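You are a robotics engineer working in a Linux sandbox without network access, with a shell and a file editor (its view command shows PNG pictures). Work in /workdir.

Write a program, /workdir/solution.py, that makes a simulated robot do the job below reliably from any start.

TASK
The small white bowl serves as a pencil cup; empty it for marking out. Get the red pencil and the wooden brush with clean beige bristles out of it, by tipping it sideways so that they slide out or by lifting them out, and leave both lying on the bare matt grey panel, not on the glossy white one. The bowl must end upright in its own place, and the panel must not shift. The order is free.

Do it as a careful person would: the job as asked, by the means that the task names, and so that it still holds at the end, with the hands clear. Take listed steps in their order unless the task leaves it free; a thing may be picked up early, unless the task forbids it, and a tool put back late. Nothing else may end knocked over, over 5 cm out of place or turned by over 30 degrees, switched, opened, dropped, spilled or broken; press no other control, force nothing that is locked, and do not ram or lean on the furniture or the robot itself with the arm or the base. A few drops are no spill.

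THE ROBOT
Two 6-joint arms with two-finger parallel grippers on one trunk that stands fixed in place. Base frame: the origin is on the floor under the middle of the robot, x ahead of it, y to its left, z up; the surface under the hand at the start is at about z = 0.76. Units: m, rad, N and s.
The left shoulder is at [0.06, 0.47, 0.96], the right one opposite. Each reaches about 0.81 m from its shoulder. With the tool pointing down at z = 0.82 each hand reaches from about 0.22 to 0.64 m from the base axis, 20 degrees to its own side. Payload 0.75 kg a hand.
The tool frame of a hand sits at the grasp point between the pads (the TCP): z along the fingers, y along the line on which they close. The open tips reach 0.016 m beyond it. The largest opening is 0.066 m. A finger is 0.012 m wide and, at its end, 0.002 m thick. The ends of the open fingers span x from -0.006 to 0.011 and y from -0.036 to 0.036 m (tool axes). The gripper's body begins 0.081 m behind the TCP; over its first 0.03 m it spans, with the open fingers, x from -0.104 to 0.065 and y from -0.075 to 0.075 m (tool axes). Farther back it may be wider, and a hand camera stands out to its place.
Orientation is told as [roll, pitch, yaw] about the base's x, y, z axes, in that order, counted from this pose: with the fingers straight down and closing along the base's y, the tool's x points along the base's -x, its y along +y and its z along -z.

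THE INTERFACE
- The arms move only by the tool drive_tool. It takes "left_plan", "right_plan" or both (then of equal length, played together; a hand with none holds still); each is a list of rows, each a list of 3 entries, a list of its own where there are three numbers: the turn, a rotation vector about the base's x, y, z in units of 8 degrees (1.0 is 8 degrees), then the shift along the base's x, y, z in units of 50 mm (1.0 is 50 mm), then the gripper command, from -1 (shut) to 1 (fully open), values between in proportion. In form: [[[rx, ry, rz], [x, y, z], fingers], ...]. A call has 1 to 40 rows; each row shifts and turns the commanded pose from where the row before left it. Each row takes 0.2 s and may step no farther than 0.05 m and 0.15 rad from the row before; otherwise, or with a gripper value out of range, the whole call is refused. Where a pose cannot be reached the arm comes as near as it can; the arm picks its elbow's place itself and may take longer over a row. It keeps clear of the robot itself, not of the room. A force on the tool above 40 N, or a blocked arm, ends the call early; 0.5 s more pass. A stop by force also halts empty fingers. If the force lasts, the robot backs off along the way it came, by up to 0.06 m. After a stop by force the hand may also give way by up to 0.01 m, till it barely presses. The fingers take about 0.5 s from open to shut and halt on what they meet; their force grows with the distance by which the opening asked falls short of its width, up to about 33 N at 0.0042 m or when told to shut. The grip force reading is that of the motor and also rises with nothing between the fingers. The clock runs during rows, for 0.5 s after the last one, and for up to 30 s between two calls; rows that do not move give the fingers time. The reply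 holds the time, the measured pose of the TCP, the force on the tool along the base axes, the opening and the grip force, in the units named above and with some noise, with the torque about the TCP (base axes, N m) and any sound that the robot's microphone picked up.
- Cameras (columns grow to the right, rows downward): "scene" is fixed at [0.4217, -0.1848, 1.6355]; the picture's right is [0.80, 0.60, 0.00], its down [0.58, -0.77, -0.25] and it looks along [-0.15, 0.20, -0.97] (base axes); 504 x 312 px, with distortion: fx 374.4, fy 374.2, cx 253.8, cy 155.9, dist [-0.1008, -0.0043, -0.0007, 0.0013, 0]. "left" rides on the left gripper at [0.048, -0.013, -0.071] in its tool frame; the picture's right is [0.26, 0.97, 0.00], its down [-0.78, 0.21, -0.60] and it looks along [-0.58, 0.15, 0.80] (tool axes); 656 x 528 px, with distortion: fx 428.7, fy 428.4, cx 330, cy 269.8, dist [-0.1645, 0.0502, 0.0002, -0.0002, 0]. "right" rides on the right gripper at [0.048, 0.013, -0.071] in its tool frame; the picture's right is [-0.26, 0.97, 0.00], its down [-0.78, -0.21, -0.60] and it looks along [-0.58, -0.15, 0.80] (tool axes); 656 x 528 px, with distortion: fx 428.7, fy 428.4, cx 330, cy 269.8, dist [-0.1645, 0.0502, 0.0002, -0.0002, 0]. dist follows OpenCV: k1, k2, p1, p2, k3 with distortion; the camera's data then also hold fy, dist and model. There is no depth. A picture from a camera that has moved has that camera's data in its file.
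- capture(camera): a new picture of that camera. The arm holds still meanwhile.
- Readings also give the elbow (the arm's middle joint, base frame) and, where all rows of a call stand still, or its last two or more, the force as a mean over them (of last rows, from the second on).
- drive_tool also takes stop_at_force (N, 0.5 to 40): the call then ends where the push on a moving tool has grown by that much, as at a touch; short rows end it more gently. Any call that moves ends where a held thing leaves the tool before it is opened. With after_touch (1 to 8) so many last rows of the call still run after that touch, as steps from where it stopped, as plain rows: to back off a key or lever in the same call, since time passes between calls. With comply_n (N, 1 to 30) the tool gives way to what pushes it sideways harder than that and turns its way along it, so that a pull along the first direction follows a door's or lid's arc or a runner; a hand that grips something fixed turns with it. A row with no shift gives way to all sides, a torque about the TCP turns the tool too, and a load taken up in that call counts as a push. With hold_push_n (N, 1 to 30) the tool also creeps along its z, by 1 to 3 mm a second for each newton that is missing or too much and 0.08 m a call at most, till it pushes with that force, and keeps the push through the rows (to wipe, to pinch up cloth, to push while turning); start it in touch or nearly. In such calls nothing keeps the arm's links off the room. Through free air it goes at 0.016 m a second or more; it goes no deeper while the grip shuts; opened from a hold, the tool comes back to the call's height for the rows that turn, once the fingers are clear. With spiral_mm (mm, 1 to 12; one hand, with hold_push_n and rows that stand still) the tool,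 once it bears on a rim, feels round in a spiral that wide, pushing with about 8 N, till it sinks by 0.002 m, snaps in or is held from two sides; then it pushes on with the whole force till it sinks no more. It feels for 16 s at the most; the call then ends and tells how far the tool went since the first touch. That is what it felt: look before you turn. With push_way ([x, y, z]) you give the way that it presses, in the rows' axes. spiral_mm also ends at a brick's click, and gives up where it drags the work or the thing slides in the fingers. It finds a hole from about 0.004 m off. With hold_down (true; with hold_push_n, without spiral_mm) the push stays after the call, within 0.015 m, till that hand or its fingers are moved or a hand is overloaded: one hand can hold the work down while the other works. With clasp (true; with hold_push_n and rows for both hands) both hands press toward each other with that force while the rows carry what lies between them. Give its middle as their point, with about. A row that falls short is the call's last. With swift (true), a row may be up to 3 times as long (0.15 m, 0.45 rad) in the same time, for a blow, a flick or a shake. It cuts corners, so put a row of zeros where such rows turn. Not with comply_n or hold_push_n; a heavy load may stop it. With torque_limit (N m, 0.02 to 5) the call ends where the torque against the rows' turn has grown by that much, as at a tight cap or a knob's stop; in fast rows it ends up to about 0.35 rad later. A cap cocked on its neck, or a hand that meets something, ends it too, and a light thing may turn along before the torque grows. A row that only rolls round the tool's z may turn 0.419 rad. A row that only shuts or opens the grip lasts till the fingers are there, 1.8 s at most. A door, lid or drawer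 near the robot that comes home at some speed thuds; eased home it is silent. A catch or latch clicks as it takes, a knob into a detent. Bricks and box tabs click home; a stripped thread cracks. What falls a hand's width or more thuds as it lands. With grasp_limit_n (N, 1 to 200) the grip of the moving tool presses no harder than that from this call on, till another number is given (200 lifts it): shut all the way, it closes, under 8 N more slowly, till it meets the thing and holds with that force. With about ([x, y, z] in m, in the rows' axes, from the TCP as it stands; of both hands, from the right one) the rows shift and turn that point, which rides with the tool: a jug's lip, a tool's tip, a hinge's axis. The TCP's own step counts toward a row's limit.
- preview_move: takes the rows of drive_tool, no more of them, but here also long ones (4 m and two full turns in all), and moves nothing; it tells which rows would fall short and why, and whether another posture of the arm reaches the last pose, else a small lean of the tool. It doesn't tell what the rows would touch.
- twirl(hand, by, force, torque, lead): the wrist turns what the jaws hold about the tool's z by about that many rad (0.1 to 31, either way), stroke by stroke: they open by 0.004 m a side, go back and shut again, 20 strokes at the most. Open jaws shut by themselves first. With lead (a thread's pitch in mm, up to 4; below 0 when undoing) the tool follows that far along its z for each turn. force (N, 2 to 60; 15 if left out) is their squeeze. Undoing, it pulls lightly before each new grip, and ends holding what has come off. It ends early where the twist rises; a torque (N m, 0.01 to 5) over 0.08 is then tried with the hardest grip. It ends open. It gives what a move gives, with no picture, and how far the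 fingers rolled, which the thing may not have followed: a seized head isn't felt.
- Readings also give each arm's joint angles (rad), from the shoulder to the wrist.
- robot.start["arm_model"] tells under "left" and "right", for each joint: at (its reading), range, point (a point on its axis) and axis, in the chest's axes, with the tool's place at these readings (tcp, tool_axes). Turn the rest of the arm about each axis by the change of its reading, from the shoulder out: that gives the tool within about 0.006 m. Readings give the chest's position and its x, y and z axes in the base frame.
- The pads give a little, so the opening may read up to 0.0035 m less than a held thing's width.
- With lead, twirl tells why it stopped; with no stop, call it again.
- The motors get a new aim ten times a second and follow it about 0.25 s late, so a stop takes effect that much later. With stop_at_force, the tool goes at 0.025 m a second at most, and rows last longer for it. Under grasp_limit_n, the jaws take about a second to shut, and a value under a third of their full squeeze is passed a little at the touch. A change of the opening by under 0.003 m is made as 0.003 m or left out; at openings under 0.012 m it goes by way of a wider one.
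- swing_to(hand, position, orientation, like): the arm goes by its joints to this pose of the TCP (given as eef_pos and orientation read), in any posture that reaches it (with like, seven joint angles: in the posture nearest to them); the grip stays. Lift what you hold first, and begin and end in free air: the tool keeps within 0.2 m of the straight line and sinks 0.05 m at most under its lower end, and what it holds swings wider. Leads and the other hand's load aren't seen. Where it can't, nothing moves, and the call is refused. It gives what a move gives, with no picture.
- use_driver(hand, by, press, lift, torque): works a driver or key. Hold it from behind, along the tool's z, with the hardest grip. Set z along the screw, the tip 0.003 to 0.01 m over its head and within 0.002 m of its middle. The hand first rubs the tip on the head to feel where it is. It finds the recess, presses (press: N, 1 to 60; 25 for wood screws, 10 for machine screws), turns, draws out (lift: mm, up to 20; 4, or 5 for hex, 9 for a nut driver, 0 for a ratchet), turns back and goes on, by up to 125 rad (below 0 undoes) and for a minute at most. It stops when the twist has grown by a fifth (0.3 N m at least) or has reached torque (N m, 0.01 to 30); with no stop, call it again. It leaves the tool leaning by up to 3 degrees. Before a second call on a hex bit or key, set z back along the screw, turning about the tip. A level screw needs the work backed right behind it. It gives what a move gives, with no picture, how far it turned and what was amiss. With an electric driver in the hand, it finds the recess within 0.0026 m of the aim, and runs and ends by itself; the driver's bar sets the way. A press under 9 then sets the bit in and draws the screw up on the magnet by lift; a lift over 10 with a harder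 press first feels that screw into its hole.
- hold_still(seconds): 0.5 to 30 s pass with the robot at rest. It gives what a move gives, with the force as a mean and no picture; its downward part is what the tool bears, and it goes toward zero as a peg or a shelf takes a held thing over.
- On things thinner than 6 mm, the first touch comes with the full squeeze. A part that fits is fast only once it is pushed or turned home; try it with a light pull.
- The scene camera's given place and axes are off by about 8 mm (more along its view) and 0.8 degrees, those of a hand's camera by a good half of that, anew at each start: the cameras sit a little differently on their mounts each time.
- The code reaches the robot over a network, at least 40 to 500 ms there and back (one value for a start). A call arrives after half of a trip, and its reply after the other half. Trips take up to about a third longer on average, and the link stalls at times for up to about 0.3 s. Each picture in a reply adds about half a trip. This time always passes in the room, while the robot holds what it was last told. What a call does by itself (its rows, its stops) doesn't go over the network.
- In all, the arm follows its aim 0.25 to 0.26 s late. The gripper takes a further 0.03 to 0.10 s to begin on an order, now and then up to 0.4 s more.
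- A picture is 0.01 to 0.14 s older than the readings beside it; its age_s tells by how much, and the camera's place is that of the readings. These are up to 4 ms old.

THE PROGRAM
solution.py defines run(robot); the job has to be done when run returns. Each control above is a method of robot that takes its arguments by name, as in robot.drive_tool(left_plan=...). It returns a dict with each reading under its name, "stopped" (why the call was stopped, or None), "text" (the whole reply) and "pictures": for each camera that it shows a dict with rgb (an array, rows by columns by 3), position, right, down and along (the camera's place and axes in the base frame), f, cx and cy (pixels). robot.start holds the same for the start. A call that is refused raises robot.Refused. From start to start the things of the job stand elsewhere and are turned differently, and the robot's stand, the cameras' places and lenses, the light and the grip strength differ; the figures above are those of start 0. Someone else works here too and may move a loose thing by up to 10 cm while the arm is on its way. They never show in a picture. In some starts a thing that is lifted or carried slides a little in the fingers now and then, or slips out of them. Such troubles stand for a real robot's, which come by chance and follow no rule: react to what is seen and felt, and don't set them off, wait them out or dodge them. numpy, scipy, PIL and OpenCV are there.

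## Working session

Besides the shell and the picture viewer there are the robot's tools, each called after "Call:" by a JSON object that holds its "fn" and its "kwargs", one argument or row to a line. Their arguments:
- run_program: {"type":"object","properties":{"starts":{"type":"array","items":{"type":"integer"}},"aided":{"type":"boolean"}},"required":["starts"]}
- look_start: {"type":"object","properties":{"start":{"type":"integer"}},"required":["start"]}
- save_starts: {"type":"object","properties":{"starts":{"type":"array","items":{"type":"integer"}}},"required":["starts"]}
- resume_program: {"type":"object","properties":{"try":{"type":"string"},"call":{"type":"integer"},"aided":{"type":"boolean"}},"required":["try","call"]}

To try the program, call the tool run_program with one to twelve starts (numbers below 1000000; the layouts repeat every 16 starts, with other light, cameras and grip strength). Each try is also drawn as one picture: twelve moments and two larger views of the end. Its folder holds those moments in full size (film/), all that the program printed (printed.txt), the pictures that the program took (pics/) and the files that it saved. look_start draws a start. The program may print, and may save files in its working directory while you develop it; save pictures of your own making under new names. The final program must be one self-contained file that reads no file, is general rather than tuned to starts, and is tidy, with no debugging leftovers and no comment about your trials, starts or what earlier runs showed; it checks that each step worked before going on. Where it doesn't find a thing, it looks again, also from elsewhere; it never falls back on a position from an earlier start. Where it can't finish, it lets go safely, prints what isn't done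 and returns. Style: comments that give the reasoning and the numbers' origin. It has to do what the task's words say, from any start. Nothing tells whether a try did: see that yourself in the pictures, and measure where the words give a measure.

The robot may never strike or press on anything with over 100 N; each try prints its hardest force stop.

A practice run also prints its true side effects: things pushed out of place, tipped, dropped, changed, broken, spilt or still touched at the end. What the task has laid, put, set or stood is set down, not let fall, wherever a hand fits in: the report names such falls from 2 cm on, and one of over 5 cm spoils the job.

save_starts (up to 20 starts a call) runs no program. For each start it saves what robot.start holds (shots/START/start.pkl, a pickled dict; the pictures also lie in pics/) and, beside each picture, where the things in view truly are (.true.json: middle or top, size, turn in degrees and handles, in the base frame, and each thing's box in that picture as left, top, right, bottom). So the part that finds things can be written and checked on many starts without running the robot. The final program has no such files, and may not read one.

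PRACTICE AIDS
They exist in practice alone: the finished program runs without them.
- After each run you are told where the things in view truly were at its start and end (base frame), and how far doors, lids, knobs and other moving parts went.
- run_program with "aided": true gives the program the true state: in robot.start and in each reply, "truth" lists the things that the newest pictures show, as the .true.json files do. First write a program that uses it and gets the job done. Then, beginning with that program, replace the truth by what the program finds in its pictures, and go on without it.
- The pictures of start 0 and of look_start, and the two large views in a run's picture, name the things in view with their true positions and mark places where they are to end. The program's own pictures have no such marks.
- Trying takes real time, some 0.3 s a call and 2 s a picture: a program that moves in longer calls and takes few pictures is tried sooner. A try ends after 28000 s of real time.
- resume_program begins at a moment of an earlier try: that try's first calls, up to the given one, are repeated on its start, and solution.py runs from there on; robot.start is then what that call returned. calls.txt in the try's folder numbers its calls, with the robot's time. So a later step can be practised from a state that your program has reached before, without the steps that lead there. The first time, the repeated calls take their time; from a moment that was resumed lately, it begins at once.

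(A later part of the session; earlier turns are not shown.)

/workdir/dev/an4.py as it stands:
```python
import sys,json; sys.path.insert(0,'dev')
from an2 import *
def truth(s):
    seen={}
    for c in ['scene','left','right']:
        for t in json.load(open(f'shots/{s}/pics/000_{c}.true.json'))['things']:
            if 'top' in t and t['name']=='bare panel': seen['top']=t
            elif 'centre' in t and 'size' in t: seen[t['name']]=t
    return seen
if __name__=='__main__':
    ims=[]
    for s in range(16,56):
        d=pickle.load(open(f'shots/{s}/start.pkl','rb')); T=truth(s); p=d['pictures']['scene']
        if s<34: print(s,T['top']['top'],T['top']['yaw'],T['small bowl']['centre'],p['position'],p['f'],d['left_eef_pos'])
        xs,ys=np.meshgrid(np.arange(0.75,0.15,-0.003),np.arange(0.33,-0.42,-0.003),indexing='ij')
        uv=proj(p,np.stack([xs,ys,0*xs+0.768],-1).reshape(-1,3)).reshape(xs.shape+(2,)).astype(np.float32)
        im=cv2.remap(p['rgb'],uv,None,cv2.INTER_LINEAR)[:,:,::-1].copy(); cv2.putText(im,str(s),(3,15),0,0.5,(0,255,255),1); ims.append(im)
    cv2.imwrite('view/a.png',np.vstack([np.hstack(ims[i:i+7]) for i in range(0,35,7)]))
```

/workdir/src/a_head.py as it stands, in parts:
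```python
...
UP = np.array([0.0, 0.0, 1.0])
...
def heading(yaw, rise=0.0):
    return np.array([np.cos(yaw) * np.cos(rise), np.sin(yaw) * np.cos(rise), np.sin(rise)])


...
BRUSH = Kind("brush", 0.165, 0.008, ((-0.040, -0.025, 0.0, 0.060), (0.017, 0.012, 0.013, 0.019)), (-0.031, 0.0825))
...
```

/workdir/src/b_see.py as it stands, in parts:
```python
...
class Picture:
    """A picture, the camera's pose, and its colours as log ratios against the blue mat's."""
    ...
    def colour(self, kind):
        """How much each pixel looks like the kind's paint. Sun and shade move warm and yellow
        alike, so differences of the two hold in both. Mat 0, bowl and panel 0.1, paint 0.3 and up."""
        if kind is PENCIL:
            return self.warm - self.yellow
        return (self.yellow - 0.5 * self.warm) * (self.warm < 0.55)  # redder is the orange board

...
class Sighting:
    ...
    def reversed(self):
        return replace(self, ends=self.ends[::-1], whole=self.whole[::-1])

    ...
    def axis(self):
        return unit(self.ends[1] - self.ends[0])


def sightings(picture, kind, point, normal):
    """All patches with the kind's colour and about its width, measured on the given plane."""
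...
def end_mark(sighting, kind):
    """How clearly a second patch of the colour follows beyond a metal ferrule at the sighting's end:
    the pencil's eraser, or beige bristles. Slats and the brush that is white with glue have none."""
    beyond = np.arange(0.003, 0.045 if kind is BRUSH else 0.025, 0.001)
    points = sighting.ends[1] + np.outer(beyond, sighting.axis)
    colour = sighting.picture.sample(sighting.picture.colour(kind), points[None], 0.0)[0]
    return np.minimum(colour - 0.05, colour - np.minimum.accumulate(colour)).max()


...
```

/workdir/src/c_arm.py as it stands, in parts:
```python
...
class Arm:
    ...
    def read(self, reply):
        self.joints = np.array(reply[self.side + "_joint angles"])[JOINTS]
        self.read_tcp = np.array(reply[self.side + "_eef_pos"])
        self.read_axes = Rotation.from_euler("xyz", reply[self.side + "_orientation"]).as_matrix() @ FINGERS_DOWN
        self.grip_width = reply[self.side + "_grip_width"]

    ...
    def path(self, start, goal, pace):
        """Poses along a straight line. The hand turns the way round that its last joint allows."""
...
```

```bash
cd /workdir && cat src/d_plan.py src/e_job.py dev/spy.py dev/nt.sh dev/mont.py dev/build.sh
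```

```text
# ---------------------------------------------------------------------------- planning

BITE = 0.008      # the stick's axis lies this far above the fingertips: a sure hold, and little to fall
PLAY = 0.005      # between each finger and the stick, on the way in and out
APPROACH = 0.035  # the last look is taken this far before the grasp
CARRY_Z = 0.865   # a level stick clears the rim and one that still leans on it (0.845)


@dataclass(frozen=True)
class Bench:
    """What is known of the things; sticks maps each kind that was found to its place."""
    picture: Picture
    panel: Panel
    bowl: np.ndarray
    sticks: dict

    def floor(self, point):
        return PANEL_Z if self.panel.margin(point) > -0.005 else TABLE_Z

    def others(self, kind):
        return [stick for stick in self.sticks.values() if stick.kind is not kind]


@dataclass(frozen=True)
class Hold:
    """How a hand holds a stick: the stick in the tool's axes."""
    arm: Arm
    stick: Stick

    @property
    def opening(self):
        return self.stick.kind.width(-self.stick.middle @ self.stick.axis) + 2 * PLAY

    def pose(self, middle, axis):
        """The hand's pose that has the stick at this place; for one place or many."""
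        own = self.stick.axis
        side = np.array([0.0, np.sign(own[0]), 0.0])
        axes = axes_along(axis) @ np.array([own, side, np.cross(own, side)])
        return middle - axes @ self.stick.middle, axes

    def placed(self, tcp, axes):
        """Where the stick is with the hand in this pose."""
        return Stick(self.stick.kind, tcp + axes @ self.stick.middle, axes @ self.stick.axis)


def gripper_points(opening):
    """Points on the fingers, which taper to their tips, and on the underside of the gripper's body."""
    fingers = [(x * (TIP_HALF_WIDTH + 0.15 * d), side * (opening / 2 + outer * (0.002 + 0.41 * d)), TIP_REACH - d)
               for d in (0, 0.004, 0.008, 0.013, 0.02, 0.03, 0.045, 0.06)
               for x, side, outer in product((-1, 0, 1), (-1, 1), (0, 1))]
    body = [(x, y, -0.078) for x in np.linspace(-0.104, 0.065, 9) for y in np.linspace(-0.075, 0.075, 7)
            if abs(x) < 0.045 or abs(y) < 0.03]
    return np.array(fingers), np.array(body)


def bowl_distance(points, bowl):
    wall = np.array([np.interp(np.linspace(0, 4, 41), range(5), part) for part in BOWL_WALL]).T
    section = np.stack([np.linalg.norm((points - bowl)[..., :2], axis=-1), points[..., 2] - TABLE_Z], axis=-1)
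    return cKDTree(wall).query(section)[0] - 0.003  # the wall's half thickness


def stick_distance(points, stick):
    place = np.clip((points - stick.middle) @ stick.axis, -stick.kind.length / 2, stick.kind.length / 2)
    return np.linalg.norm(points - stick.at(place), axis=-1) - stick.kind.width(place) / 2


def clearance(hold, tcp, axes, bench):
    """The room that the hand has to spare in a pose; negative if it is too tight. A finger may
    graze the other stick, which just gives way, but not the bowl; the body keeps well off both."""
    fingers, body = (tcp + points @ axes.T for points in gripper_points(hold.opening))
    room = [bowl_distance(fingers, bench.bowl).min() - 0.004, bowl_distance(body, bench.bowl).min() - 0.012,
            body[:, 2].min() - PANEL_Z - 0.02]
    for other in bench.others(hold.stick.kind):
        room += [stick_distance(fingers, other).min() + 0.002, stick_distance(body, other).min() - 0.012]
    return min(room)


def strain(arm, tcp, axes):
    """A cost for working in these poses: the hand had better be upright and untwisted, the arm not stretched."""
    lean = np.arccos(np.minimum(-axes[..., 2, 2], 1.0))
    stretch = ramp(np.linalg.norm(arm.wrist(tcp, axes), axis=-1), arm.span - 0.03, arm.span)
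    raised = tcp + UP * np.maximum(CARRY_Z - tcp[..., 2:], 0.03)
    usable = arm.reaches(tcp, axes) & arm.reaches(raised, axes) & (lean < 0.66)
    return np.where(usable, (lean / 0.6) ** 2 + 0.4 * stretch + 0.06 * arm.twist(tcp, axes)[1] ** 2, np.inf)


def lies_flat(stick):
    return stick.middle[2] < PANEL_Z + 0.015 and abs(stick.axis[2]) < 0.15


def grasps(arm, stick, bench):
    """All ways in which the arm can take the stick, each with its cost."""
    flat = lies_flat(stick)
    for place, way, lean in product(np.arange(-0.030, 0.056, 0.005), (-1, 1), np.radians(np.arange(-35, 36, 5))):
        axis = np.array([way * np.cos(lean), 0.0, -way * np.sin(lean)])
        hold = Hold(arm, Stick(stick.kind, (TIP_REACH - BITE) * UP - place * axis, axis))
        tcp, axes = hold.pose(stick.middle, stick.axis)
        # Off a flat top a leaning finger would get only one corner beside the stick.
        cost = strain(arm, tcp, axes) + (place / 0.06) ** 2 + (lean / (0.2 if flat else 0.8)) ** 2
        if np.isfinite(cost) and not (flat and abs(lean) > 0.36):
            room = clearance(hold, tcp, axes, bench)
            if room > 0:
                yield float(cost + 2.0 * ramp(room, 0.005, 0.0)), hold


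def panel_spots(kind, bench, arm):
    """Places (middles, axes, costs) where the stick lies wholly on the panel and there is room for
    both. A slant of some 25 degrees leaves the most margin, as they are nearly as long as the panel."""
    panel = bench.panel
    across, along, slant, way = np.array(list(product(
        np.arange(-0.048, 0.049, 0.004), (-0.008, 0.0, 0.008), np.radians(np.arange(-40, 41, 5)), (0, np.pi)))).T
    middles = panel.world(np.c_[across, along]) + UP * kind.thickness / 2
    yaws = panel.yaw + np.pi / 2 + slant + way
    axes = heading(yaws, 0 * yaws).T
    lines = middles[:, None] + axes[:, None] * (np.linspace(-0.5, 0.5, 9) * kind.length)[:, None]
    margin = panel.margin(lines).min(axis=1) - 0.004  # less the half width of its ends
    lying = [other for other in bench.others(kind) if lies_flat(other) and panel.margin(other.line()).max() > 0]
    if lying:
        gap = stick_distance(lines, lying[0]).min(axis=1) - kind.width(0.08) / 2
    else:
        # The other one can then take the mirrored place; 0.014 is the two half widths.
        gap = 2 * np.abs(np.cross(middles - panel.middle, axes)[:, 2]) - 0.014
    usable = (margin > 0.001) & (gap > 0.014)
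    costs = 2.0 * ramp(margin, 0.012, 0.0) + 1.5 * ramp(gap, 0.030, 0.012)
    if not lying:
        # The first takes the far side if it can, which leaves the easier side to the second.
        costs += 0.8 * ((middles - panel.middle) @ (arm.shoulder - panel.middle) > 0)
    return middles[usable], axes[usable], costs[usable]


def mat_spots(kind, bench, taker=None):
    """Places on the bare mat, well away from all that the survey showed; with a taker, only those
    from which that arm can pick the stick up again."""
    picture, points = bench.picture, grid(TABLE_Z)
    mat = (picture.greyness() < 0.5) & (np.maximum(picture.warm, picture.yellow) < 0.2) & (picture.light > -0.65)
    bare = ndimage.binary_closing(picture.sample(mat, points, 0.0) > 0.5, iterations=2)
    bare &= bench.panel.margin(points) < 0
    bare &= np.linalg.norm((points - bench.bowl)[..., :2], axis=-1) > BOWL_RADIUS
    free = ndimage.distance_transform_edt(bare) * CELL
    x, y, yaws = np.array(list(product(
        np.arange(0.24, 0.62, 0.015), np.arange(-0.30, 0.31, 0.015), np.radians(np.arange(0, 360, 15))))).T
    middles, axes = np.c_[x, y, 0 * x + TABLE_Z + kind.thickness / 2], heading(yaws, 0 * yaws).T
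    lines = middles[:, None] + axes[:, None] * (np.linspace(-0.5, 0.5, 7) * kind.length)[:, None]
    cells = np.moveaxis((lines - points[0, 0])[..., :2] / CELL, -1, 0)
    room = ndimage.map_coordinates(free, cells, order=0).min(axis=1)
    # The survey may be off by 25 mm against the hand.
    usable = room > 0.032
    middles, axes, costs = middles[usable], axes[usable], 2.0 * ramp(room[usable], 0.06, 0.03)
    if taker is not None:
        takes = [strain(taker, middles + 0.015 * unit(middles - taker.shoulder), axes_along(way * axes) @ turn([0, lean, 0]))
                 + (lean / 0.2) ** 2 for way, lean in product((-1, 1), (-0.25, -0.12, 0.0))]
        costs = costs + np.min(takes, axis=0)
    best = np.argsort(costs)[:min(1500, np.isfinite(costs).sum())]
    return middles[best], axes[best], costs[best]


def best_spot(hold, spots, bench, near=None):
    """The cost of the best of the spots for a stick held this way, and the stick as it would lie."""
    middles, axes, costs = spots
    if len(costs):
        tcps, turns = hold.pose(middles, axes)
        costs = costs + strain(hold.arm, tcps, turns)
        if near is not None:
            costs = costs + np.linalg.norm(middles - near.middle, axis=1) / 0.05 + 2 * np.linalg.norm(axes - near.axis, axis=1)
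        for i in np.argsort(costs)[:25]:
            if np.isfinite(costs[i]) and clearance(hold, tcps[i], turns[i], bench) > 0:
                return costs[i], Stick(hold.stick.kind, middles[i], axes[i])
    return np.inf, None


@dataclass(frozen=True)
class Plan:
    cost: float
    hold: Hold
    spot: Stick
    final: bool  # on the panel, rather than on the mat for the other hand


def plan_move(stick, bench, arm, arms):
    """The best way to bring a stick to the panel with this arm, or None. Neither arm reaches both the
    bowl and the panel everywhere; then one lays it on the mat, and the other, if nearer, goes on."""
    options = sorted(grasps(arm, stick, bench), key=lambda option: option[0])
    taker = next(other for other in arms if other is not arm)
    mine, theirs = (np.linalg.norm(bench.panel.middle - each.shoulder) for each in (arm, taker))
    best = Plan(np.inf, None, None, False)
    for final, extra in ((True, 0.0), (False, 2.5)):
        if not options or options[0][0] + extra >= best.cost or (not final and mine < theirs):
            break
        spots = panel_spots(stick.kind, bench, arm) if final else mat_spots(stick.kind, bench, taker)
        for cost, hold in options:
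            if cost + extra >= best.cost:
                break
            spot_cost, spot = best_spot(hold, spots, bench)
            if cost + extra + spot_cost < best.cost:
                best = Plan(cost + extra + spot_cost, hold, spot, final)
    return best if best.hold else None


# ---------------------------------------------------------------------------- the job

ROUNDS = 12  # two moves do the job; the rest are for hand-overs, slips and things that were moved


def viewpoint(arm, target, yaw, distance, aside=0.0):
    """A pose, as upright and as near this yaw as the arm allows, from which its camera sees the
    target midway between the fingertips, or that far aside."""
    sight = unit(TIP_REACH * UP - arm.mount)
    outward = unit((target - arm.shoulder) * [1, 1, 0])
    options = product(np.radians(np.arange(-180, 180, 15)), np.radians(np.arange(-20, 41, 5)))
    for swing, lean in sorted(options, key=lambda option: abs(option[0]) + 2 * abs(option[1])):
        axes = turn(lean * np.cross(outward, UP)) @ turn((yaw + swing) * UP) @ FINGERS_DOWN
        tcp = target - axes @ (arm.mount + distance * sight + [0.0, aside, 0.0])
        back = -axes @ sight
        tcp = tcp + back * max(CARRY_Z + 0.015 - tcp[2], 0.0) / back[2]  # the tips stay over all things
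        if arm.reaches(tcp, axes, spare=0.005):
            return tcp, axes
    raise Setback(f"the {arm.side} hand cannot look at {np.round(target, 2)}")


def yaw_of(axes):
    return np.arctan2(-axes[0, 1], axes[1, 1])


class Job:
    def __init__(self, robot):
        self.robot = robot
        self.arms = [Arm(robot, side) for side in ("left", "right")]
        self.laid = set()      # set down on the panel by hand, as opposed to having fallen there
        self.failures = {}     # per kind and arm, so that another way is tried next

    def survey(self):
        """Finds all things with the hands parked."""
        for arm in self.arms:
            arm.park()
        picture = Picture(self.robot.capture(camera="scene")["pictures"]["scene"])
        bowl, panel = find_bowl(picture), find_panel(picture)
        if bowl is None or panel is None:
            raise Setback("the bowl or the panel is not in sight")
        sticks = {kind: find_stick(picture, kind, bowl) for kind in KINDS}
        return Bench(picture, panel, bowl, {kind: stick for kind, stick in sticks.items() if stick})

    def is_done(self, kind, bench):
        stick = bench.sticks.get(kind)
        return kind in self.laid and stick is not None and bench.panel.margin(stick.line()).min() > 0

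    def choose(self, bench, kinds):
        plans = []
        for kind, arm in product(kinds, self.arms):
            plan = kind in bench.sticks and plan_move(bench.sticks[kind], bench, arm, self.arms)
            if plan:
                plans.append((plan.cost + 1.5 * self.failures.get((kind, arm), 0), plan))
        if not plans:
            raise Setback("no way was found to take what is left")
        return min(plans, key=lambda pair: pair[0])[1]

    def inspect_panel(self, arm, bench, yaw):
        """Measures the panel with this hand, which also tells how the hand truly stands."""
        panel = bench.panel
        for _ in range(1 if arm.levelled else 2):
            arm.move(viewpoint(arm, panel.middle, yaw, 0.29))
            panel = measure_panel(arm, arm.look(), panel)
            if panel is None:
                raise Setback("the hand does not see the panel where it was")
            arm.levelled = True
        return replace(bench, panel=panel)

    def inspect_sticks(self, arm, bench, kind, yaw):
        """Measures the stick and what is near it. The first picture centres it between the fingers;
        two more, 6 cm apart, give its height."""
        pictures, sticks, seen = [], dict(bench.sticks), {other: [] for other in bench.sticks}
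        for distance, aside in ((0.24, 0.0), (0.20, -0.03), (0.20, 0.03)):
            arm.move(viewpoint(arm, sticks[kind].middle, yaw, distance, aside))
            pictures.append(arm.look())
            for other, guess in bench.sticks.items():
                sighting = sight_stick(pictures[-1], sticks[other])
                if sighting:
                    seen[other].append(sighting)
                    sticks[other], misfit = measure_stick(seen[other], guess)
                    if len(pictures) == 3: note("fit", other.name, sticks[other], misfit, seen[other])
            if len(seen[kind]) < len(pictures):
                raise Setback(f"the hand does not see the {kind.name} where it was")
        bowls = [bowl for bowl in (find_bowl(picture, bench.bowl) for picture in pictures) if bowl is not None]
        note("bowls", bowls)
        return replace(bench, sticks=sticks, bowl=np.mean(bowls, axis=0) if bowls else bench.bowl), seen[kind]

    def take(self, hold, bench, seen):
        arm, kind = hold.arm, hold.stick.kind
        stick = bench.sticks[kind]
        tcp, axes = hold.pose(stick.middle, stick.axis)
        above = tcp - APPROACH * axes[:, 2]
        arm.move((arm.within_reach(above - 0.03 * axes[:, 2], axes), axes), (above, axes), pace=0.015)
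        sighting = sight_stick(arm.look(), stick)
        if sighting is None:
            raise Setback(f"the {kind.name} is no longer under the hand")
        stick, misfit = measure_stick(seen + [sighting], stick)
        note("close fit", kind.name, stick, misfit, [sighting])
        if misfit > 12:
            raise Setback(f"the {kind.name} has moved")
        tcp, axes = hold.pose(stick.middle, stick.axis)
        arm.opening = hold.opening
        arm.approach(tcp, axes, axes[:, 2], (0.02, 0.006, 0.0))
        note("at grasp", np.r_[(arm.tcp - tcp) @ axes, turn_vector(axes.T @ arm.axes)])
        arm.grip(0.0)
        note("grip", arm.grip_width)
        if arm.grip_width < 0.003:
            raise Setback(f"the fingers missed the {kind.name}")
        middle = (stick.middle - arm.tcp) @ arm.axes * [1, 0, 1]
        return replace(hold, stick=Stick(kind, middle, unit(stick.axis @ arm.axes * [1, 0, 1])))

    def carry(self, hold, spot):
        """Straight up till the stick is out of the bowl, then level and over to above the spot."""
        arm = hold.arm
        stick = hold.placed(arm.tcp, arm.axes)
        lifted = arm.tcp + UP * max(RIM_Z + 0.015 - stick.line(2)[:, 2].min(), 0.0)
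        arm.move((arm.within_reach(lifted, arm.axes), arm.axes), pace=0.012, fine=True)
        poses = [hold.pose(np.r_[place.middle[:2], CARRY_Z], unit(place.axis * [1, 1, 0])) for place in (stick, spot)]
        arm.move(*[(arm.within_reach(tcp, axes), axes) for tcp, axes in poses], pace=0.018)
        if arm.grip_width < 0.003:
            raise Setback(f"the {stick.kind.name} has slipped out")

    def lay(self, hold, spot):
        arm = hold.arm
        tcp, axes = hold.pose(spot.middle, spot.axis)
        tips = tcp + gripper_points(0.01)[0] @ axes.T
        tcp = tcp + UP * max(spot.middle[2] - spot.kind.thickness / 2 + 0.004 - tips[:, 2].min(), 0.0)
        arm.move((tcp + 0.03 * UP, axes), pace=0.015)
        arm.approach(tcp, axes, -UP, (0.015, 0.005, 0.0))
        note("at release", arm.tcp - tcp, hold.placed(arm.tcp, arm.axes))
        arm.grip(hold.opening)
        note('opened', arm.tcp - tcp)
        arm.move((arm.within_reach(arm.tcp - 0.03 * axes[:, 2], axes), axes), pace=0.01, fine=True)

    def move_stick(self, plan, bench):
        arm, kind = plan.hold.arm, plan.hold.stick.kind
        note("plan", plan)
        bench = self.inspect_panel(arm, bench, yaw_of(plan.hold.pose(plan.spot.middle, plan.spot.axis)[1]))
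        note("panel", bench.panel, arm.error)
        stick = bench.sticks[kind]
        bench, seen = self.inspect_sticks(arm, bench, kind, yaw_of(plan.hold.pose(stick.middle, stick.axis)[1]))
        plan = plan_move(bench.sticks[kind], bench, arm, self.arms)
        if plan is None:
            raise Setback(f"the {arm.side} hand has no room at the {kind.name}")
        note("plan", plan)
        self.laid.discard(kind)
        hold = self.take(plan.hold, bench, seen)
        self.carry(hold, plan.spot)
        picture = arm.look(); kept = arm.error.copy()
        note("hover", hold.placed(arm.tcp, arm.axes), plan.final and measure_panel(arm, picture, bench.panel), arm.error); arm.error = kept
        self.lay(hold, plan.spot)
        if plan.final:
            self.laid.add(kind)

    def run(self):
        left = KINDS
        for _ in range(ROUNDS):
            plan = None
            try:
                bench = self.survey()
                note("survey", bench.panel, bench.bowl, *bench.sticks.values())
                left = [kind for kind in KINDS if not self.is_done(kind, bench)]
                if not left:
                    print("The pencil and the brush lie on the grey panel.")
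                    return
                plan = self.choose(bench, left)
                self.move_stick(plan, bench)
            except (Setback, self.robot.Refused) as trouble:
                print("Setback:", trouble)
                if plan:
                    key = plan.hold.stick.kind, plan.hold.arm
                    self.failures[key] = self.failures.get(key, 0) + 1
                if sum(self.failures.values()) > 2 or plan is None:
                    break
            for arm in self.arms:
                arm.rise(CARRY_Z + 0.04)
        print("Not done:", ", ".join(kind.name for kind in left))


def run(robot):
    Job(robot).run()


# ======================= development only
import pickle, traceback, time as _time
def _fmt(a):
    if isinstance(a, Stick):
        return f"[{a.kind.name[:3]} {np.round(a.middle*1e3,1)} yaw {np.degrees(np.arctan2(a.axis[1],a.axis[0])):.1f} rise {np.degrees(np.arcsin(a.axis[2])):.1f}]"
    if isinstance(a, Panel):
        return f"[panel {np.round(a.middle[:2]*1e3,1)} yaw {np.degrees(wrap(a.yaw,np.pi)):.1f}]"
    if isinstance(a, Plan):
        h=a.hold
        return f"[{h.arm.side} c={a.cost:.1f} final={a.final} s={-h.stick.middle@h.stick.axis*1e3:.0f} way={np.sign(h.stick.axis[0]):.0f} lean={np.degrees(np.arcsin(h.stick.axis[2])):.0f} -> {_fmt(a.spot)}]"
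    if isinstance(a, Sighting):
        return f"<{a.length*1e3:.0f} w{a.width*1e3:.1f} {int(a.whole[0])}{int(a.whole[1])}>"
    if isinstance(a, (list,tuple)):
        return ' '.join(_fmt(b) for b in a)
    if isinstance(a, np.ndarray):
        if a.shape==(6,): return f"{np.round(a[:3]*1e3,1)} {np.round(np.degrees(a[3:]),2)}"
        return str(np.round(a*1e3,1)) if np.abs(a).max()<1 else str(np.round(a,1))
    if isinstance(a, (float,np.floating)):
        return f"{a:.4f}" if abs(a)<0.1 else f"{a:.1f}"
    return str(a)
_notes=open('notes.txt','w')
def note(*a):
    _notes.write(f"{_spy.n:3d} "+_fmt(a)+"\n"); _notes.flush()
class Spy:
    def __init__(s, robot):
        s.r=robot; s.start=robot.start; s.Refused=robot.Refused; s.log=[]; s.n=0; s.last={}
    def __getattr__(s, name):
        f=getattr(s.r,name)
        def call(**k):
            s.n+=1
            try: r=f(**k)
            except Exception as e:
                s.log.append((name,k,('refused',str(e)))); raise
            s.log.append((name,k,r))
            if r.get('stopped'): note('STOPPED',r['stopped'],r['text'][:300].replace('\n',' | '))
            if 'sound' in r.get('text','') or 'heard' in r.get('text',''): note('SOUND',[l for l in r['text'].split('\n') if 'sound' in l or 'heard' in l])
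            if name=='capture':
                for t in r.get('truth',[]):
                    if t['name'] in('pencil','paint brush','small bowl','bare panel') and 'centre' in t and 'size' in t:
                        v=(tuple(t['centre']),t['yaw'],t.get('tilt'))
                        if s.last.get(t['name'])!=v: s.last[t['name']]=v; note('   TRUE',t['name'],*v[0:1].__class__(np.array(x) for x in v[0:1]),v[1],v[2],str(t.get('foot_top_z')))
            return r
        return call
_run=run
def run(robot):
    global _spy
    _spy=Spy(robot); t0=_time.process_time()
    try: _run(_spy)
    except Exception: traceback.print_exc(); note(traceback.format_exc())
    note('cpu',_time.process_time()-t0)
    pickle.dump((robot.start,_spy.log),open('log.pkl','wb'))
#!/bin/bash
# condensed notes
for r in "$@"; do echo "== $r"; grep -v -E "^ *[0-9]+ (bowls|fit|panel) " /workdir/runs/$r/notes.txt | cut -c1-170; done
import sys,pickle,cv2,numpy as np
# usage: mont.py run:call ... -> view/a.png
ims=[];cache={}
for a in sys.argv[1:]:
    run,ns=a.split(':')
    start,log=pickle.load(open(f'runs/{run}/log.pkl','rb'))
    for n in ns.split(','):
        im=list(log[int(n)-1][2]['pictures'].values())[0]['rgb'][:,:,::-1].copy()
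        if im.shape[1]!=656: im=cv2.copyMakeBorder(cv2.resize(im,(656,406)),0,122,0,0,0)
        cv2.putText(im,f'{run}:{n}',(3,15),0,0.5,(0,255,255),1); ims.append(im)
c=2 if len(ims)<=4 else 3
while len(ims)%c: ims.append(ims[0]*0)
im=np.vstack([np.hstack(ims[i:i+c]) for i in range(0,len(ims),c)])
if c==3: im=cv2.resize(im,None,fx=0.75,fy=0.75,interpolation=cv2.INTER_AREA)
cv2.imwrite('view/a.png',im)
#!/bin/bash
cd /workdir
cat src/a_head.py src/b_see.py src/c_arm.py src/d_plan.py src/e_job.py dev/spy.py > solution.py
python -m py_compile solution.py
```

```bash
cd /workdir && cat dev/t_scene.py dev/t_col.py dev/t_dbg.py dev/t_sight.py dev/t_plan.py; cat shots/0/*true.json 2>/dev/null | head -5; ls shots/0 shots/0/pics; dev/nt.sh 009_start0
```

```text
import sys,json,pickle,time,glob; sys.path.insert(0,'dev')
exec(open('src/a_head.py').read()+open('src/b_see.py').read())
from an4 import truth
np.set_printoptions(precision=0,suppress=True,linewidth=200)
for s in range(56):
    d=pickle.load(open(f'shots/{s}/start.pkl','rb')); T=truth(s); t0=time.time()
    p=Picture(d['pictures']['scene']); b=find_bowl(p); pa=find_panel(p)
    o=f'{s:2d} bowl '+(str((b[:2]-T['small bowl']['centre'][:2])*1e3) if b is not None else 'None')
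    o+=' panel '+(f"{(pa.middle-T['top']['top'])[:2]*1e3} {np.degrees(wrap(pa.yaw-np.radians(T['top']['yaw']),np.pi)):.0f}" if pa else 'None')
    for k,n in ((PENCIL,'pencil'),(BRUSH,'paint brush')):
        st=find_stick(p,k,b if b is not None else np.array(T['small bowl']['centre']))
        o+=f' {k.name} '+(f"{(st.middle-T[n]['centre'])[:2]*1e3} {st.axis*100}" if st else 'None')
    print(o,f'{time.time()-t0:.1f}s')
import sys,pickle,glob; sys.path.insert(0,'dev')
exec(''.join(open(f'src/{n}.py').read() for n in ('a_head','b_see')))
from an4 import truth
np.set_printoptions(precision=2,suppress=True,linewidth=200,sign=' ',floatmode='fixed')
rows=[]
for s in range(56):
    d=pickle.load(open(f'shots/{s}/start.pkl','rb')); T=truth(s); p=Picture(d['pictures']['scene'])
    B=np.r_[T['small bowl']['centre'][:2],RIM_Z]; b=find_bowl(p,B)
    if b is None: continue
    off=b-B; out=[]
    for k,n in ((BRUSH,'paint brush'),(PENCIL,'pencil')):
        st=Stick(k,np.array(T[n]['centre'])+off,heading(np.radians(T[n]['yaw']+180),0.345))
        best=None
        for dx in np.arange(-0.006,0.007,0.001):
          for dyaw in np.radians(np.arange(-6,7,2)):
            pts=(st.middle+[dx,0,0]+np.outer(np.linspace(-0.015,0.055,30),turn(dyaw*UP)@st.axis))[None]
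            v=np.array([p.sample(im,pts)[0] for im in (p.warm,p.yellow,p.light)]); c=np.mean(v[1] if k is BRUSH else v[0]-v[1])
            if np.isfinite(c) and (best is None or c>best[0]): best=c,np.median(v,axis=1)
        out.append(best[1] if best else np.full(3,np.nan))
    g=grid(RIM_Z,b,0.05); m=(np.linalg.norm(g-b,axis=-1)<0.05)&(np.abs(g[...,0]-b[0])>0.032)
    out.append(np.array([np.nanmedian(p.sample(im,g)[m]) for im in (p.warm,p.yellow,p.light)]))
    g=grid(PANEL_Z,np.array(T['top']['top'])+off,0.04)
    out.append(np.array([np.nanmedian(p.sample(im,g)) for im in (p.warm,p.yellow,p.light)]))
    rows.append(np.ravel(out)); print(s,*out)
R=np.array(rows)
for q in (0,50,100): print(q,np.nanpercentile(R,q,axis=0))
import sys,pickle
exec(''.join(open(f'src/{n}.py').read() for n in ('a_head','b_see','c_arm')))
np.set_printoptions(precision=1,suppress=True,linewidth=200)
ims=[]
for a in sys.argv[1:]:
    run,n,z=a.split(':'); z=float(z)
    start,log=pickle.load(open(f'runs/{run}/log.pkl','rb')); d=list(log[int(n)-1][2]['pictures'].values())[0]; p=Picture(d)
    _cl=centre_line
    def cl(*a):
        s=_cl(*a)
        if s: print('  ',a[1].mean(0)*1e3,round(s.length*1e3),round(s.width*1e3,1),s.whole,'marks',round(end_mark(s,BRUSH),2),round(end_mark(s.reversed(),BRUSH),2))
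        return s
    centre_line=cl; print(run,n); sightings(p,BRUSH,z*UP,UP); centre_line=_cl
    c=np.clip(p.colour(BRUSH)*400,0,255).astype(np.uint8); im=np.hstack([d['rgb'][:,:,::-1],cv2.merge([c,c,c])]); ims.append(cv2.resize(im,(1312,im.shape[0]*1312//im.shape[1])))
cv2.imwrite('view/a.png',np.vstack(ims))
import sys,pickle
exec(''.join(open(f'src/{n}.py').read() for n in ('a_head','b_see','c_arm')))
class Fake:
    def capture(s,camera): return {'pictures':{camera:s.pic}}
for run,ns,mid in (('008_start1',(11,13,15,47,49,51),(0.46,0.049,0.809)),('008_start2',(11,13,15,47,49,51,53),(0.51,0.055,0.809))):
    start,log=pickle.load(open(f'runs/{run}/log.pkl','rb')); rob=Fake(); rob.start=start; a=Arm(rob,'right'); a.error[3:]=np.radians((2.1,-0.3,0) if run[-1]=='1' else (0.3,3.4,0))
    g=Stick(BRUSH,np.array(mid),heading(1.52,0.35)); seen=[]
    for n in ns:
        rob.pic=log[n-1][2]['pictures']['right']; s=sight_stick(a.look(),g); 
        if n==47: seen=[]
        seen.append(s); m,c=measure_stick(seen,g)
        print(run,n,round(s.length*1e3),s.whole,np.round(m.middle*1e3,1),np.round(np.degrees(np.arcsin(m.axis[2])),1),round(c,1))
import sys,json,pickle,time,glob; sys.path.insert(0,'dev')
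exec(''.join(open(f'src/{n}.py').read() for n in ('a_head','b_see','c_arm','d_plan')))
from an4 import truth
np.set_printoptions(precision=2,suppress=True,linewidth=200)
class Fake: pass
for n in range(16):
    rob=Fake(); rob.start=pickle.load(open(f'shots/{n}/start.pkl','rb')); T=truth(n)
    arms=[Arm(rob,s) for s in ('left','right')]
    sc=Picture(rob.start['pictures']['scene']); sc.warm[sc.hidden]=0; sc.yellow[sc.hidden]=0; sc.light[sc.hidden]=0; sc.hidden[:]=False
    pan=Panel(np.array(T['top']['top']),np.radians(T['bare panel']['yaw'])); bowl=np.r_[T['small bowl']['centre'][:2],RIM_Z]
    sticks={k:Stick(k,np.array(T[m]['centre']),heading(np.radians(T[m]['yaw']+180),0.345)) for k,m in ((PENCIL,'pencil'),(BRUSH,'paint brush'))}
    b=Bench(sc,pan,bowl,sticks); o=f'{n:2d}'
    for i in range(4):
        t0=time.time()
        ps=[p for p in (plan_move(s,b,arms,arms) for s in b.sticks.values() if pan.margin(s.middle)<0) if p]
        if not ps: break
        p=min(ps,key=lambda p:p.cost); h=p.hold; st=b.sticks[h.stick.kind]
        g=h.pose(st.middle,st.axis); q=h.pose(p.spot.middle,p.spot.axis)
        o+=f" | {st.kind.name} {h.arm.side} {'panel' if p.final else 'mat'} c={p.cost:.1f} s={-h.stick.middle@h.stick.axis*1e3:.0f} w{np.sign(h.stick.axis[0]):.0f} lean {np.degrees(np.arccos(-g[1][2,2])):.0f}/{np.degrees(np.arccos(-q[1][2,2])):.0f} room {clearance(h,*g,b)*1e3:.0f} m {pan.margin(p.spot.line()).min()*1e3:.0f} {time.time()-t0:.1f}s"
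        b=replace(b,sticks={**b.sticks,st.kind:p.spot})
    print(o)
shots/0:
pics
start.pkl

shots/0/pics:
000_left.json
000_left.png
000_left.true.json
000_right.json
000_right.png
000_right.true.json
000_scene.json
000_scene.png
000_scene.true.json
== 009_start0
  5    TRUE pencil [435. 149. 810.] -90.0 23 [0.778, 0.842]
  5    TRUE paint brush [460. 149. 809.] -93.0 20 [0.776, 0.842]
  5    TRUE bare panel [ 348. -121.  764.] -70.0 0 [0.76, 0.768]
  5 survey [panel [ 366. -114.] yaw -72.0] [472. 118. 811.] [pen [456.4 160.3 811. ] yaw 89.2 rise 20.3] [bru [482.1 160.  811. ] yaw 85.5 rise 20.3]
  5 plan [left c=2.2 final=True s=38 way=1 lean=-20 -> [bru [358.6 -91.2 772. ] yaw 173.0 rise 0.0]]
  7    TRUE small bowl [450. 110. 786.] -90.0 0 [0.76, 0.811]
 15 plan [left c=2.4 final=True s=48 way=1 lean=-20 -> [bru [344.1 -90.6 772. ] yaw 176.8 rise 0.0]]
 17 close fit brush [bru [462.4 142.8 811.1] yaw 89.9 rise 17.1] 3.3 <121 w14.4 10>
 20 at grasp [ 2.1  0.5 -0. ] [ 0.09 -0.04  0.23]
 21 grip 0.0146
 24    TRUE paint brush [332. -95. 864.] -5.0 4 [0.857, 0.871]
 24 hover [bru [342.3 -88.7 863.4] yaw 176.9 rise 0.2] [panel [387.8 -99.2] yaw -70.0] [ 0.   0.  -2.7] [ 0.49 -3.83 -0.01]
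 28 at release [-1.3 -1.8  0.6] [bru [342.8 -92.6 783.2] yaw 176.6 rise 0.1]
 29 opened [-1.2 -2.5  0.2]
 33    TRUE paint brush [ 331. -100.  772.] -6.0 0 [0.767, 0.777]
 33 survey [panel [ 366. -114.] yaw -72.0] [472. 118. 811.] [pen [456.4 161.  811. ] yaw 89.3 rise 20.3] [bru [351.2 -93.9 768. ] yaw 172.8 rise -0.0]
 33 plan [left c=4.7 final=True s=55 way=1 lean=-35 -> [pen [ 363.3 -131.7  771.8] yaw 168.0 rise 0.0]]
 41 plan [left c=4.7 final=False s=-19 way=1 lean=-5 -> [pen [315.   60.  763.8] yaw 60.0 rise 0.0]]
 43 close fit pencil [pen [433.2 143.9 809. ] yaw 93.1 rise 17.1] 4.4 <88 w5.8 10>
 46 at grasp [ 1.2 -0.8  5. ] [ 0.05 -0.07  0.03]
 47 grip 0.0048
 52    TRUE pencil [290.  16. 764.] -122.0 0 [0.76, 0.768]
 52 survey [panel [ 366. -114.] yaw -72.0] [472. 118. 811.] [pen [310.1  24.7 768. ] yaw 57.6 rise 0.0] [bru [351.2 -93.7 768. ] yaw 172.5 rise -0.0]
 52 plan [right c=0.5 final=True s=0 way=-1 lean=0 -> [pen [ 375.9 -144.4  771.8] yaw -2.0 rise 0.0]]
 62 plan [right c=0.6 final=True s=0 way=-1 lean=0 -> [pen [ 356.4 -145.9  771.8] yaw -6.5 rise 0.0]]
 64 close fit pencil [pen [292.9  13.3 763.7] yaw 56.5 rise -0.1] 1.4 <112 w5.5 01>
 67 at grasp [-0.7  0.2 -4.7] [ 0.09 -0.    0.08]
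 68 grip 0.0054
 71    TRUE pencil [ 358. -143.  870.] 175.0 20 [0.865, 0.876]
 71 hover [pen [ 359.2 -145.4  869.6] yaw -6.4 rise 0.6] [panel [ 351.2 -123.3] yaw -71.7] [ 0.   0.  -1.7] [-0.11 -2.14  0.  ]
 75 at release [0.8 0.2 0.5] [pen [ 357.2 -145.6  775.9] yaw -7.0 rise -0.2]
 76 opened [-0.  -0.3  0.3]
 80    TRUE pencil [ 355. -144.  772.] 174.0 18 [0.767, 0.777]
 80 survey [panel [ 366. -114.] yaw -72.0] [472. 118. 811.] [pen [ 374.3 -137.6  768. ] yaw -6.5 rise 0.0] [bru [351.2 -93.6 768. ] yaw 173.1 rise -0.0]
 80 cpu 11.3
```

View /workdir/start0/pics/000_scene.png

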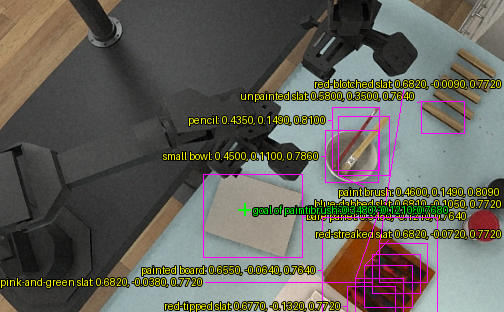

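```bash
cd /workdir && python dev/t_col.py | tail -62
```

```text
0 [ 0.29  0.40 -0.14] [ 0.73  0.07 -0.97] [ 0.18  0.10 -0.37] [ 0.17  0.09 -0.11]
1 [ nan  nan  nan] [ 0.61  0.07 -0.96] [ 0.16  0.09 -0.34] [ 0.16  0.06 -0.09]
2 [ 0.30  0.42 -0.15] [ 0.75  0.09 -0.97] [ 0.17  0.09 -0.44] [ 0.16  0.07  0.03]
3 [ nan  nan  nan] [ 0.17  0.03 -0.57] [ 0.17  0.09 -0.34] [ 0.21  0.10  0.03]
4 [ 0.27  0.35 -0.17] [ 0.50  0.05 -0.71] [ 0.18  0.10 -0.40] [ 0.16  0.06  0.03]
5 [ 0.30  0.42 -0.26] [ 0.64  0.07 -0.92] [ 0.17  0.10 -0.42] [ 0.17  0.08 -0.06]
6 [ 0.28  0.40 -0.20] [ 0.60  0.03 -0.85] [ 0.16  0.09 -0.20] [ 0.17  0.08 -0.15]
7 [ 0.29  0.39 -0.17] [ 0.57  0.08 -0.80] [ 0.16  0.09 -0.19] [ 0.17  0.08 -0.14]
8 [ 0.26  0.33 -0.13] [ 0.60  0.06 -0.90] [ 0.16  0.09 -0.46] [ 0.16  0.07 -0.07]
9 [ 0.27  0.35 -0.15] [ 0.66  0.05 -0.94] [ 0.16  0.09 -0.35] [ 0.16  0.07 -0.08]
10 [ 0.27  0.34 -0.15] [ 0.51  0.05 -0.88] [ 0.17  0.10 -0.50] [ 0.16  0.07 -0.06]
11 [ nan  nan  nan] [ nan  nan  nan] [ 0.15  0.09 -0.30] [ 0.15  0.06  0.02]
12 [ 0.28  0.39 -0.11] [ 0.56  0.08 -0.59] [ 0.16  0.10 -0.31] [ 0.18  0.09 -0.06]
13 [ 0.29  0.42 -0.18] [ 0.66  0.05 -0.89] [ 0.16  0.09 -0.35] [ 0.17  0.08 -0.09]
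14 [ 0.27  0.35 -0.11] [ 0.53  0.05 -0.81] [ 0.17  0.10 -0.43] [ 0.15  0.06  0.04]
15 [ 0.27  0.37 -0.09] [ 0.60  0.05 -0.85] [ 0.17  0.09 -0.38] [ 0.16  0.07 -0.03]
16 [ 0.28  0.40 -0.17] [ 0.67  0.04 -0.93] [ 0.17  0.10 -0.35] [ 0.17  0.09 -0.11]
17 [ 0.28  0.41 -0.22] [ 0.68  0.08 -0.98] [ 0.17  0.10 -0.47] [ 0.16  0.08 -0.05]
18 [ 0.29  0.39 -0.24] [ 0.67  0.04 -0.98] [ 0.16  0.09 -0.34] [ 0.17  0.08 -0.02]
19 [ 0.30  0.42 -0.08] [ 0.76  0.08 -0.91] [ 0.17  0.10 -0.26] [ 0.16  0.08  0.00]
20 [ 0.27  0.38 -0.26] [ 0.58  0.07 -1.00] [ 0.16  0.10 -0.54] [ 0.16  0.07 -0.14]
21 [ nan  nan  nan] [ nan  nan  nan] [ 0.16  0.09 -0.32] [ 0.16  0.07 -0.07]
22 [ nan  nan  nan] [ nan  nan  nan] [ 0.16  0.09 -0.25] [ 0.16  0.08 -0.10]
23 [ nan  nan  nan] [ nan  nan  nan] [ 0.16  0.08 -0.19] [ 0.17  0.07 -0.08]
24 [ 0.26  0.35 -0.16] [ 0.40  0.06 -0.64] [ 0.16  0.09 -0.21] [ 0.16  0.07 -0.11]
25 [ 0.28  0.40 -0.15] [ 0.71  0.07 -0.93] [ 0.16  0.09 -0.20] [ 0.16  0.07 -0.09]
26 [ 0.33  0.46 -0.06] [ 0.69  0.12 -0.92] [ 0.20  0.12 -0.39] [ 0.22  0.12  0.16]
27 [ 0.29  0.41 -0.16] [ 0.70  0.08 -0.93] [ 0.18  0.10 -0.45] [ 0.17  0.08  0.03]
28 [ 0.27  0.33 -0.11] [ 0.69  0.05 -1.01] [ 0.17  0.10 -0.43] [ 0.16  0.08 -0.01]
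29 [ 0.27  0.34 -0.12] [ 0.55  0.06 -0.82] [ 0.18  0.10 -0.47] [ 0.17  0.08 -0.07]
30 [ 0.29  0.41 -0.19] [ 0.64  0.07 -0.92] [ 0.17  0.10 -0.37] [ 0.16  0.08 -0.06]
31 [ 0.27  0.36 -0.12] [ 0.64  0.04 -0.96] [ 0.18  0.10 -0.43] [ 0.17  0.08 -0.06]
32 [ 0.27  0.38 -0.14] [ 0.54  0.06 -0.81] [ 0.16  0.09 -0.17] [ 0.16  0.07 -0.05]
33 [ 0.28  0.39 -0.16] [ 0.64  0.05 -0.93] [ 0.17  0.09 -0.48] [ 0.16  0.07 -0.03]
34 [ 0.31  0.38 -0.30] [ 0.65  0.08 -1.05] [ 0.17  0.09 -0.48] [ 0.16  0.07 -0.03]
35 [ 0.29  0.43 -0.20] [ 0.64  0.04 -0.90] [ 0.16  0.10 -0.39] [ 0.16  0.07 -0.11]
36 [ 0.28  0.37 -0.16] [ 0.64  0.06 -0.91] [ 0.17  0.10 -0.40] [ 0.16  0.07 -0.06]
37 [ 0.28  0.41 -0.18] [ 0.67  0.07 -0.92] [ 0.16  0.10 -0.47] [ 0.15  0.06 -0.02]
38 [ 0.28  0.39 -0.16] [ 0.69  0.07 -0.91] [ 0.16  0.09 -0.15] [ 0.16  0.07 -0.14]
39 [ 0.31  0.44 -0.11] [ 0.68  0.09 -0.78] [ 0.21  0.13 -0.15] [ 0.23  0.15  0.18]
40 [ 0.28  0.42 -0.16] [ 0.76  0.08 -1.00] [ 0.17  0.10 -0.41] [ 0.16  0.07 -0.08]
41 [ 0.28  0.40 -0.14] [ 0.64  0.06 -0.82] [ 0.17  0.10 -0.18] [ 0.17  0.08 -0.12]
42 [ 0.27  0.37 -0.13] [ 0.52  0.02 -0.84] [ 0.18  0.10 -0.48] [ 0.17  0.08 -0.00]
43 [ 0.28  0.41 -0.22] [ 0.66  0.05 -0.94] [ 0.16  0.10 -0.51] [ 0.16  0.07  0.02]
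44 [ 0.28  0.40 -0.19] [ 0.70  0.06 -1.00] [ 0.18  0.11 -0.49] [ 0.17  0.08 -0.13]
45 [ 0.28  0.40 -0.17] [ 0.62  0.04 -0.88] [ 0.16  0.09 -0.18] [ 0.17  0.08 -0.12]
46 [ nan  nan  nan] [ 0.74  0.08 -1.06] [ 0.16  0.09 -0.20] [ 0.16  0.07 -0.05]
47 [ 0.29  0.42 -0.15] [ 0.66  0.09 -0.93] [ 0.17  0.10 -0.46] [ 0.16  0.06 -0.02]
48 [ 0.28  0.39 -0.20] [ 0.60  0.05 -0.87] [ 0.16  0.09 -0.21] [ 0.17  0.08 -0.04]
49 [ 0.29  0.39 -0.16] [ 0.69  0.04 -0.95] [ 0.17  0.09 -0.45] [ 0.16  0.07 -0.00]
50 [ 0.29  0.41 -0.27] [ 0.41  0.04 -0.55] [ 0.17  0.10 -0.33] [ 0.16  0.07  0.06]
51 [ 0.28  0.39 -0.22] [ 0.58  0.05 -0.87] [ 0.16  0.09 -0.26] [ 0.16  0.07 -0.11]
52 [ 0.27  0.38 -0.23] [ 0.54  0.05 -0.81] [ 0.17  0.10 -0.33] [ 0.16  0.07  0.02]
53 [ 0.27  0.35 -0.15] [ 0.56  0.03 -0.79] [ 0.17  0.09 -0.44] [ 0.16  0.08 -0.03]
54 [ 0.33  0.47 -0.02] [ 0.82  0.13 -0.81] [ 0.23  0.14 -0.38] [ 0.22  0.13  0.08]
55 [ 0.26  0.37 -0.11] [ 0.67  0.07 -0.88] [ 0.16  0.09 -0.24] [ 0.16  0.07 -0.11]
0 [ 0.26  0.33 -0.30  0.17  0.02 -1.06  0.15  0.08 -0.54  0.15  0.06 -0.15]
50 [ 0.28  0.39 -0.16  0.64  0.06 -0.91  0.17  0.10 -0.37  0.16  0.07 -0.06]
100 [ 0.33  0.47 -0.02  0.82  0.13 -0.55  0.23  0.14 -0.15  0.23  0.15  0.18]
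```

```bash
cd /workdir && python - <<'E'
import re
p='src/b_see.py'; s=open(p).read()
s=s.replace('''alike, so differences of the two hold in both. Mat 0, bowl and panel 0.1, paint 0.3 and up."""''','''alike, so differences of the two hold in both. Mat, bowl and panel give up to 0.1, paint 0.35 and up."""''')
s=s.replace("return (self.yellow - 0.5 * self.warm) * (self.warm < 0.55)","return (1.8 * self.yellow - 0.9 * self.warm) * (self.warm < 0.55)")
s=s.replace("np.minimum(colour - 0.05, colour","np.minimum(colour - 0.09, colour")
open(p,'w').write(s)
E
cat > dev/t_marks.py <<'E'
import sys,pickle,glob; sys.path.insert(0,'dev')
exec(''.join(open(f'src/{n}.py').read() for n in ('a_head','b_see')))
from an4 import truth
np.set_printoptions(precision=0,suppress=True,linewidth=200)
def pics():
    for s in range(56):
        d=pickle.load(open(f'shots/{s}/start.pkl','rb')); yield f's{s}',d['pictures']['scene'],truth(s)
    for r in sorted(glob.glob('runs/00[89]*')):
        start,log=pickle.load(open(r+'/log.pkl','rb'))
        for i,(n,k,rep) in enumerate(log):
            if n=='capture' and k['camera']=='scene':
                yield f'{r[5:]}:{i+1}',rep['pictures']['scene'],{t['name']:t for t in rep['truth'] if 'centre' in t}
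good=[];bad=[]
for name,d,T in pics():
    p=Picture(d)
    if 'paint brush' not in T: continue
    c=np.array(T['paint brush']['centre']); ax=heading(np.radians(T['paint brush']['yaw']+180)); pm=c+0.026*ax
    hit=False
    for s in sightings(p,BRUSH,c[2]*UP,UP):
        if not all(s.whole) or not 0.7<s.length/0.1135<1.25: 
            if np.linalg.norm(s.ends.mean(0)-pm)<0.04: print(name,'partial',round(s.length*1e3),s.whole); hit=True
            continue
        s=s if s.axis@ax<0 else s.reversed()
        m=end_mark(s,BRUSH),end_mark(s.reversed(),BRUSH)
        if np.linalg.norm(s.ends.mean(0)-pm)<0.04: good.append((name,round(c[2],3),round(s.length*1e3),round(s.width*1e3),round(float(m[0]),2),round(float(m[1]),2))); hit=True
        else: bad.append((round(float(max(m)),2),name,str(s.ends.mean(0)*1e3),round(s.length*1e3),round(s.width*1e3)))
    if not hit: print(name,'no brush')
for g in sorted(good,key=lambda g:g[4]-max(g[5],0))[:12]: print(g)
print([g[2:] for g in good if g[1]<0.79])
print(np.percentile([g[2] for g in good],(0,50,100)),np.percentile([g[3] for g in good],(0,50,100)))
print(len(bad)); 
for b in sorted(bad)[::-1][:8]: print(b)
E
python dev/t_marks.py
```

```text
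s1 partial 79 (np.True_, np.False_)
s3 partial 60 (np.False_, np.True_)
s6 partial 122 (np.True_, np.False_)
s7 partial 100 (np.False_, np.True_)
s11 partial 66 (np.False_, np.True_)
s21 no brush
s22 partial 43 (np.True_, np.False_)
s23 partial 45 (np.False_, np.True_)
s39 partial 108 (np.True_, np.False_)
s46 partial 81 (np.True_, np.False_)
s48 partial 103 (np.True_, np.False_)
009_start6:59 no brush
('s5', np.float64(0.809), 118, 14, 0.18, 0.0)
('009_start6:33', np.float64(0.777), 112, 9, 0.18, -0.01)
('s14', np.float64(0.809), 116, 13, 0.19, 0.0)
('s32', np.float64(0.809), 118, 14, 0.19, 0.0)
('s51', np.float64(0.809), 121, 14, 0.19, 0.0)
('s52', np.float64(0.809), 121, 13, 0.19, 0.0)
('s53', np.float64(0.809), 105, 13, 0.19, -0.03)
('008_start3:5', np.float64(0.809), 107, 15, 0.19, -0.02)
('009_start5:5', np.float64(0.809), 118, 15, 0.19, 0.0)
('009_start5:15', np.float64(0.809), 118, 15, 0.19, 0.0)
('009_start5:41', np.float64(0.809), 118, 14, 0.19, 0.0)
('009_start5:49', np.float64(0.809), 118, 15, 0.19, 0.0)
[(114, 15, 0.28, 0.0), (114, 15, 0.29, 0.0), (114, 15, 0.25, 0.0), (114, 14, 0.26, 0.0), (114, 15, 0.27, 0.0), (112, 14, 0.29, 0.0), (112, 15, 0.3, 0.0), (114, 15, 0.27, 0.0), (114, 14, 0.29, 0.0), (114, 15, 0.27, 0.0), (111, 13, 0.21, 0.0), (111, 13, 0.23, 0.0), (116, 14, 0.24, 0.0), (116, 14, 0.25, 0.0), (112, 9, 0.18, -0.01)]
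[105. 114. 129.] [ 9. 14. 16.]
228
(0.02, 's26', '[ 574. -680.  809.]', 88, 12)
(0.0, 's9', '[ 517. -379.  809.]', 101, 14)
(0.0, 's8', '[ 528. -402.  809.]', 105, 12)
(0.0, 's6', '[ 505. -461.  809.]', 107, 14)
(0.0, 's54', '[ 516. -434.  809.]', 103, 14)
(0.0, 's53', '[ 566. -347.  809.]', 102, 13)
(0.0, 's52', '[610. 431. 809.]', 102, 19)
(0.0, 's52', '[604. 477. 809.]', 102, 19)
```

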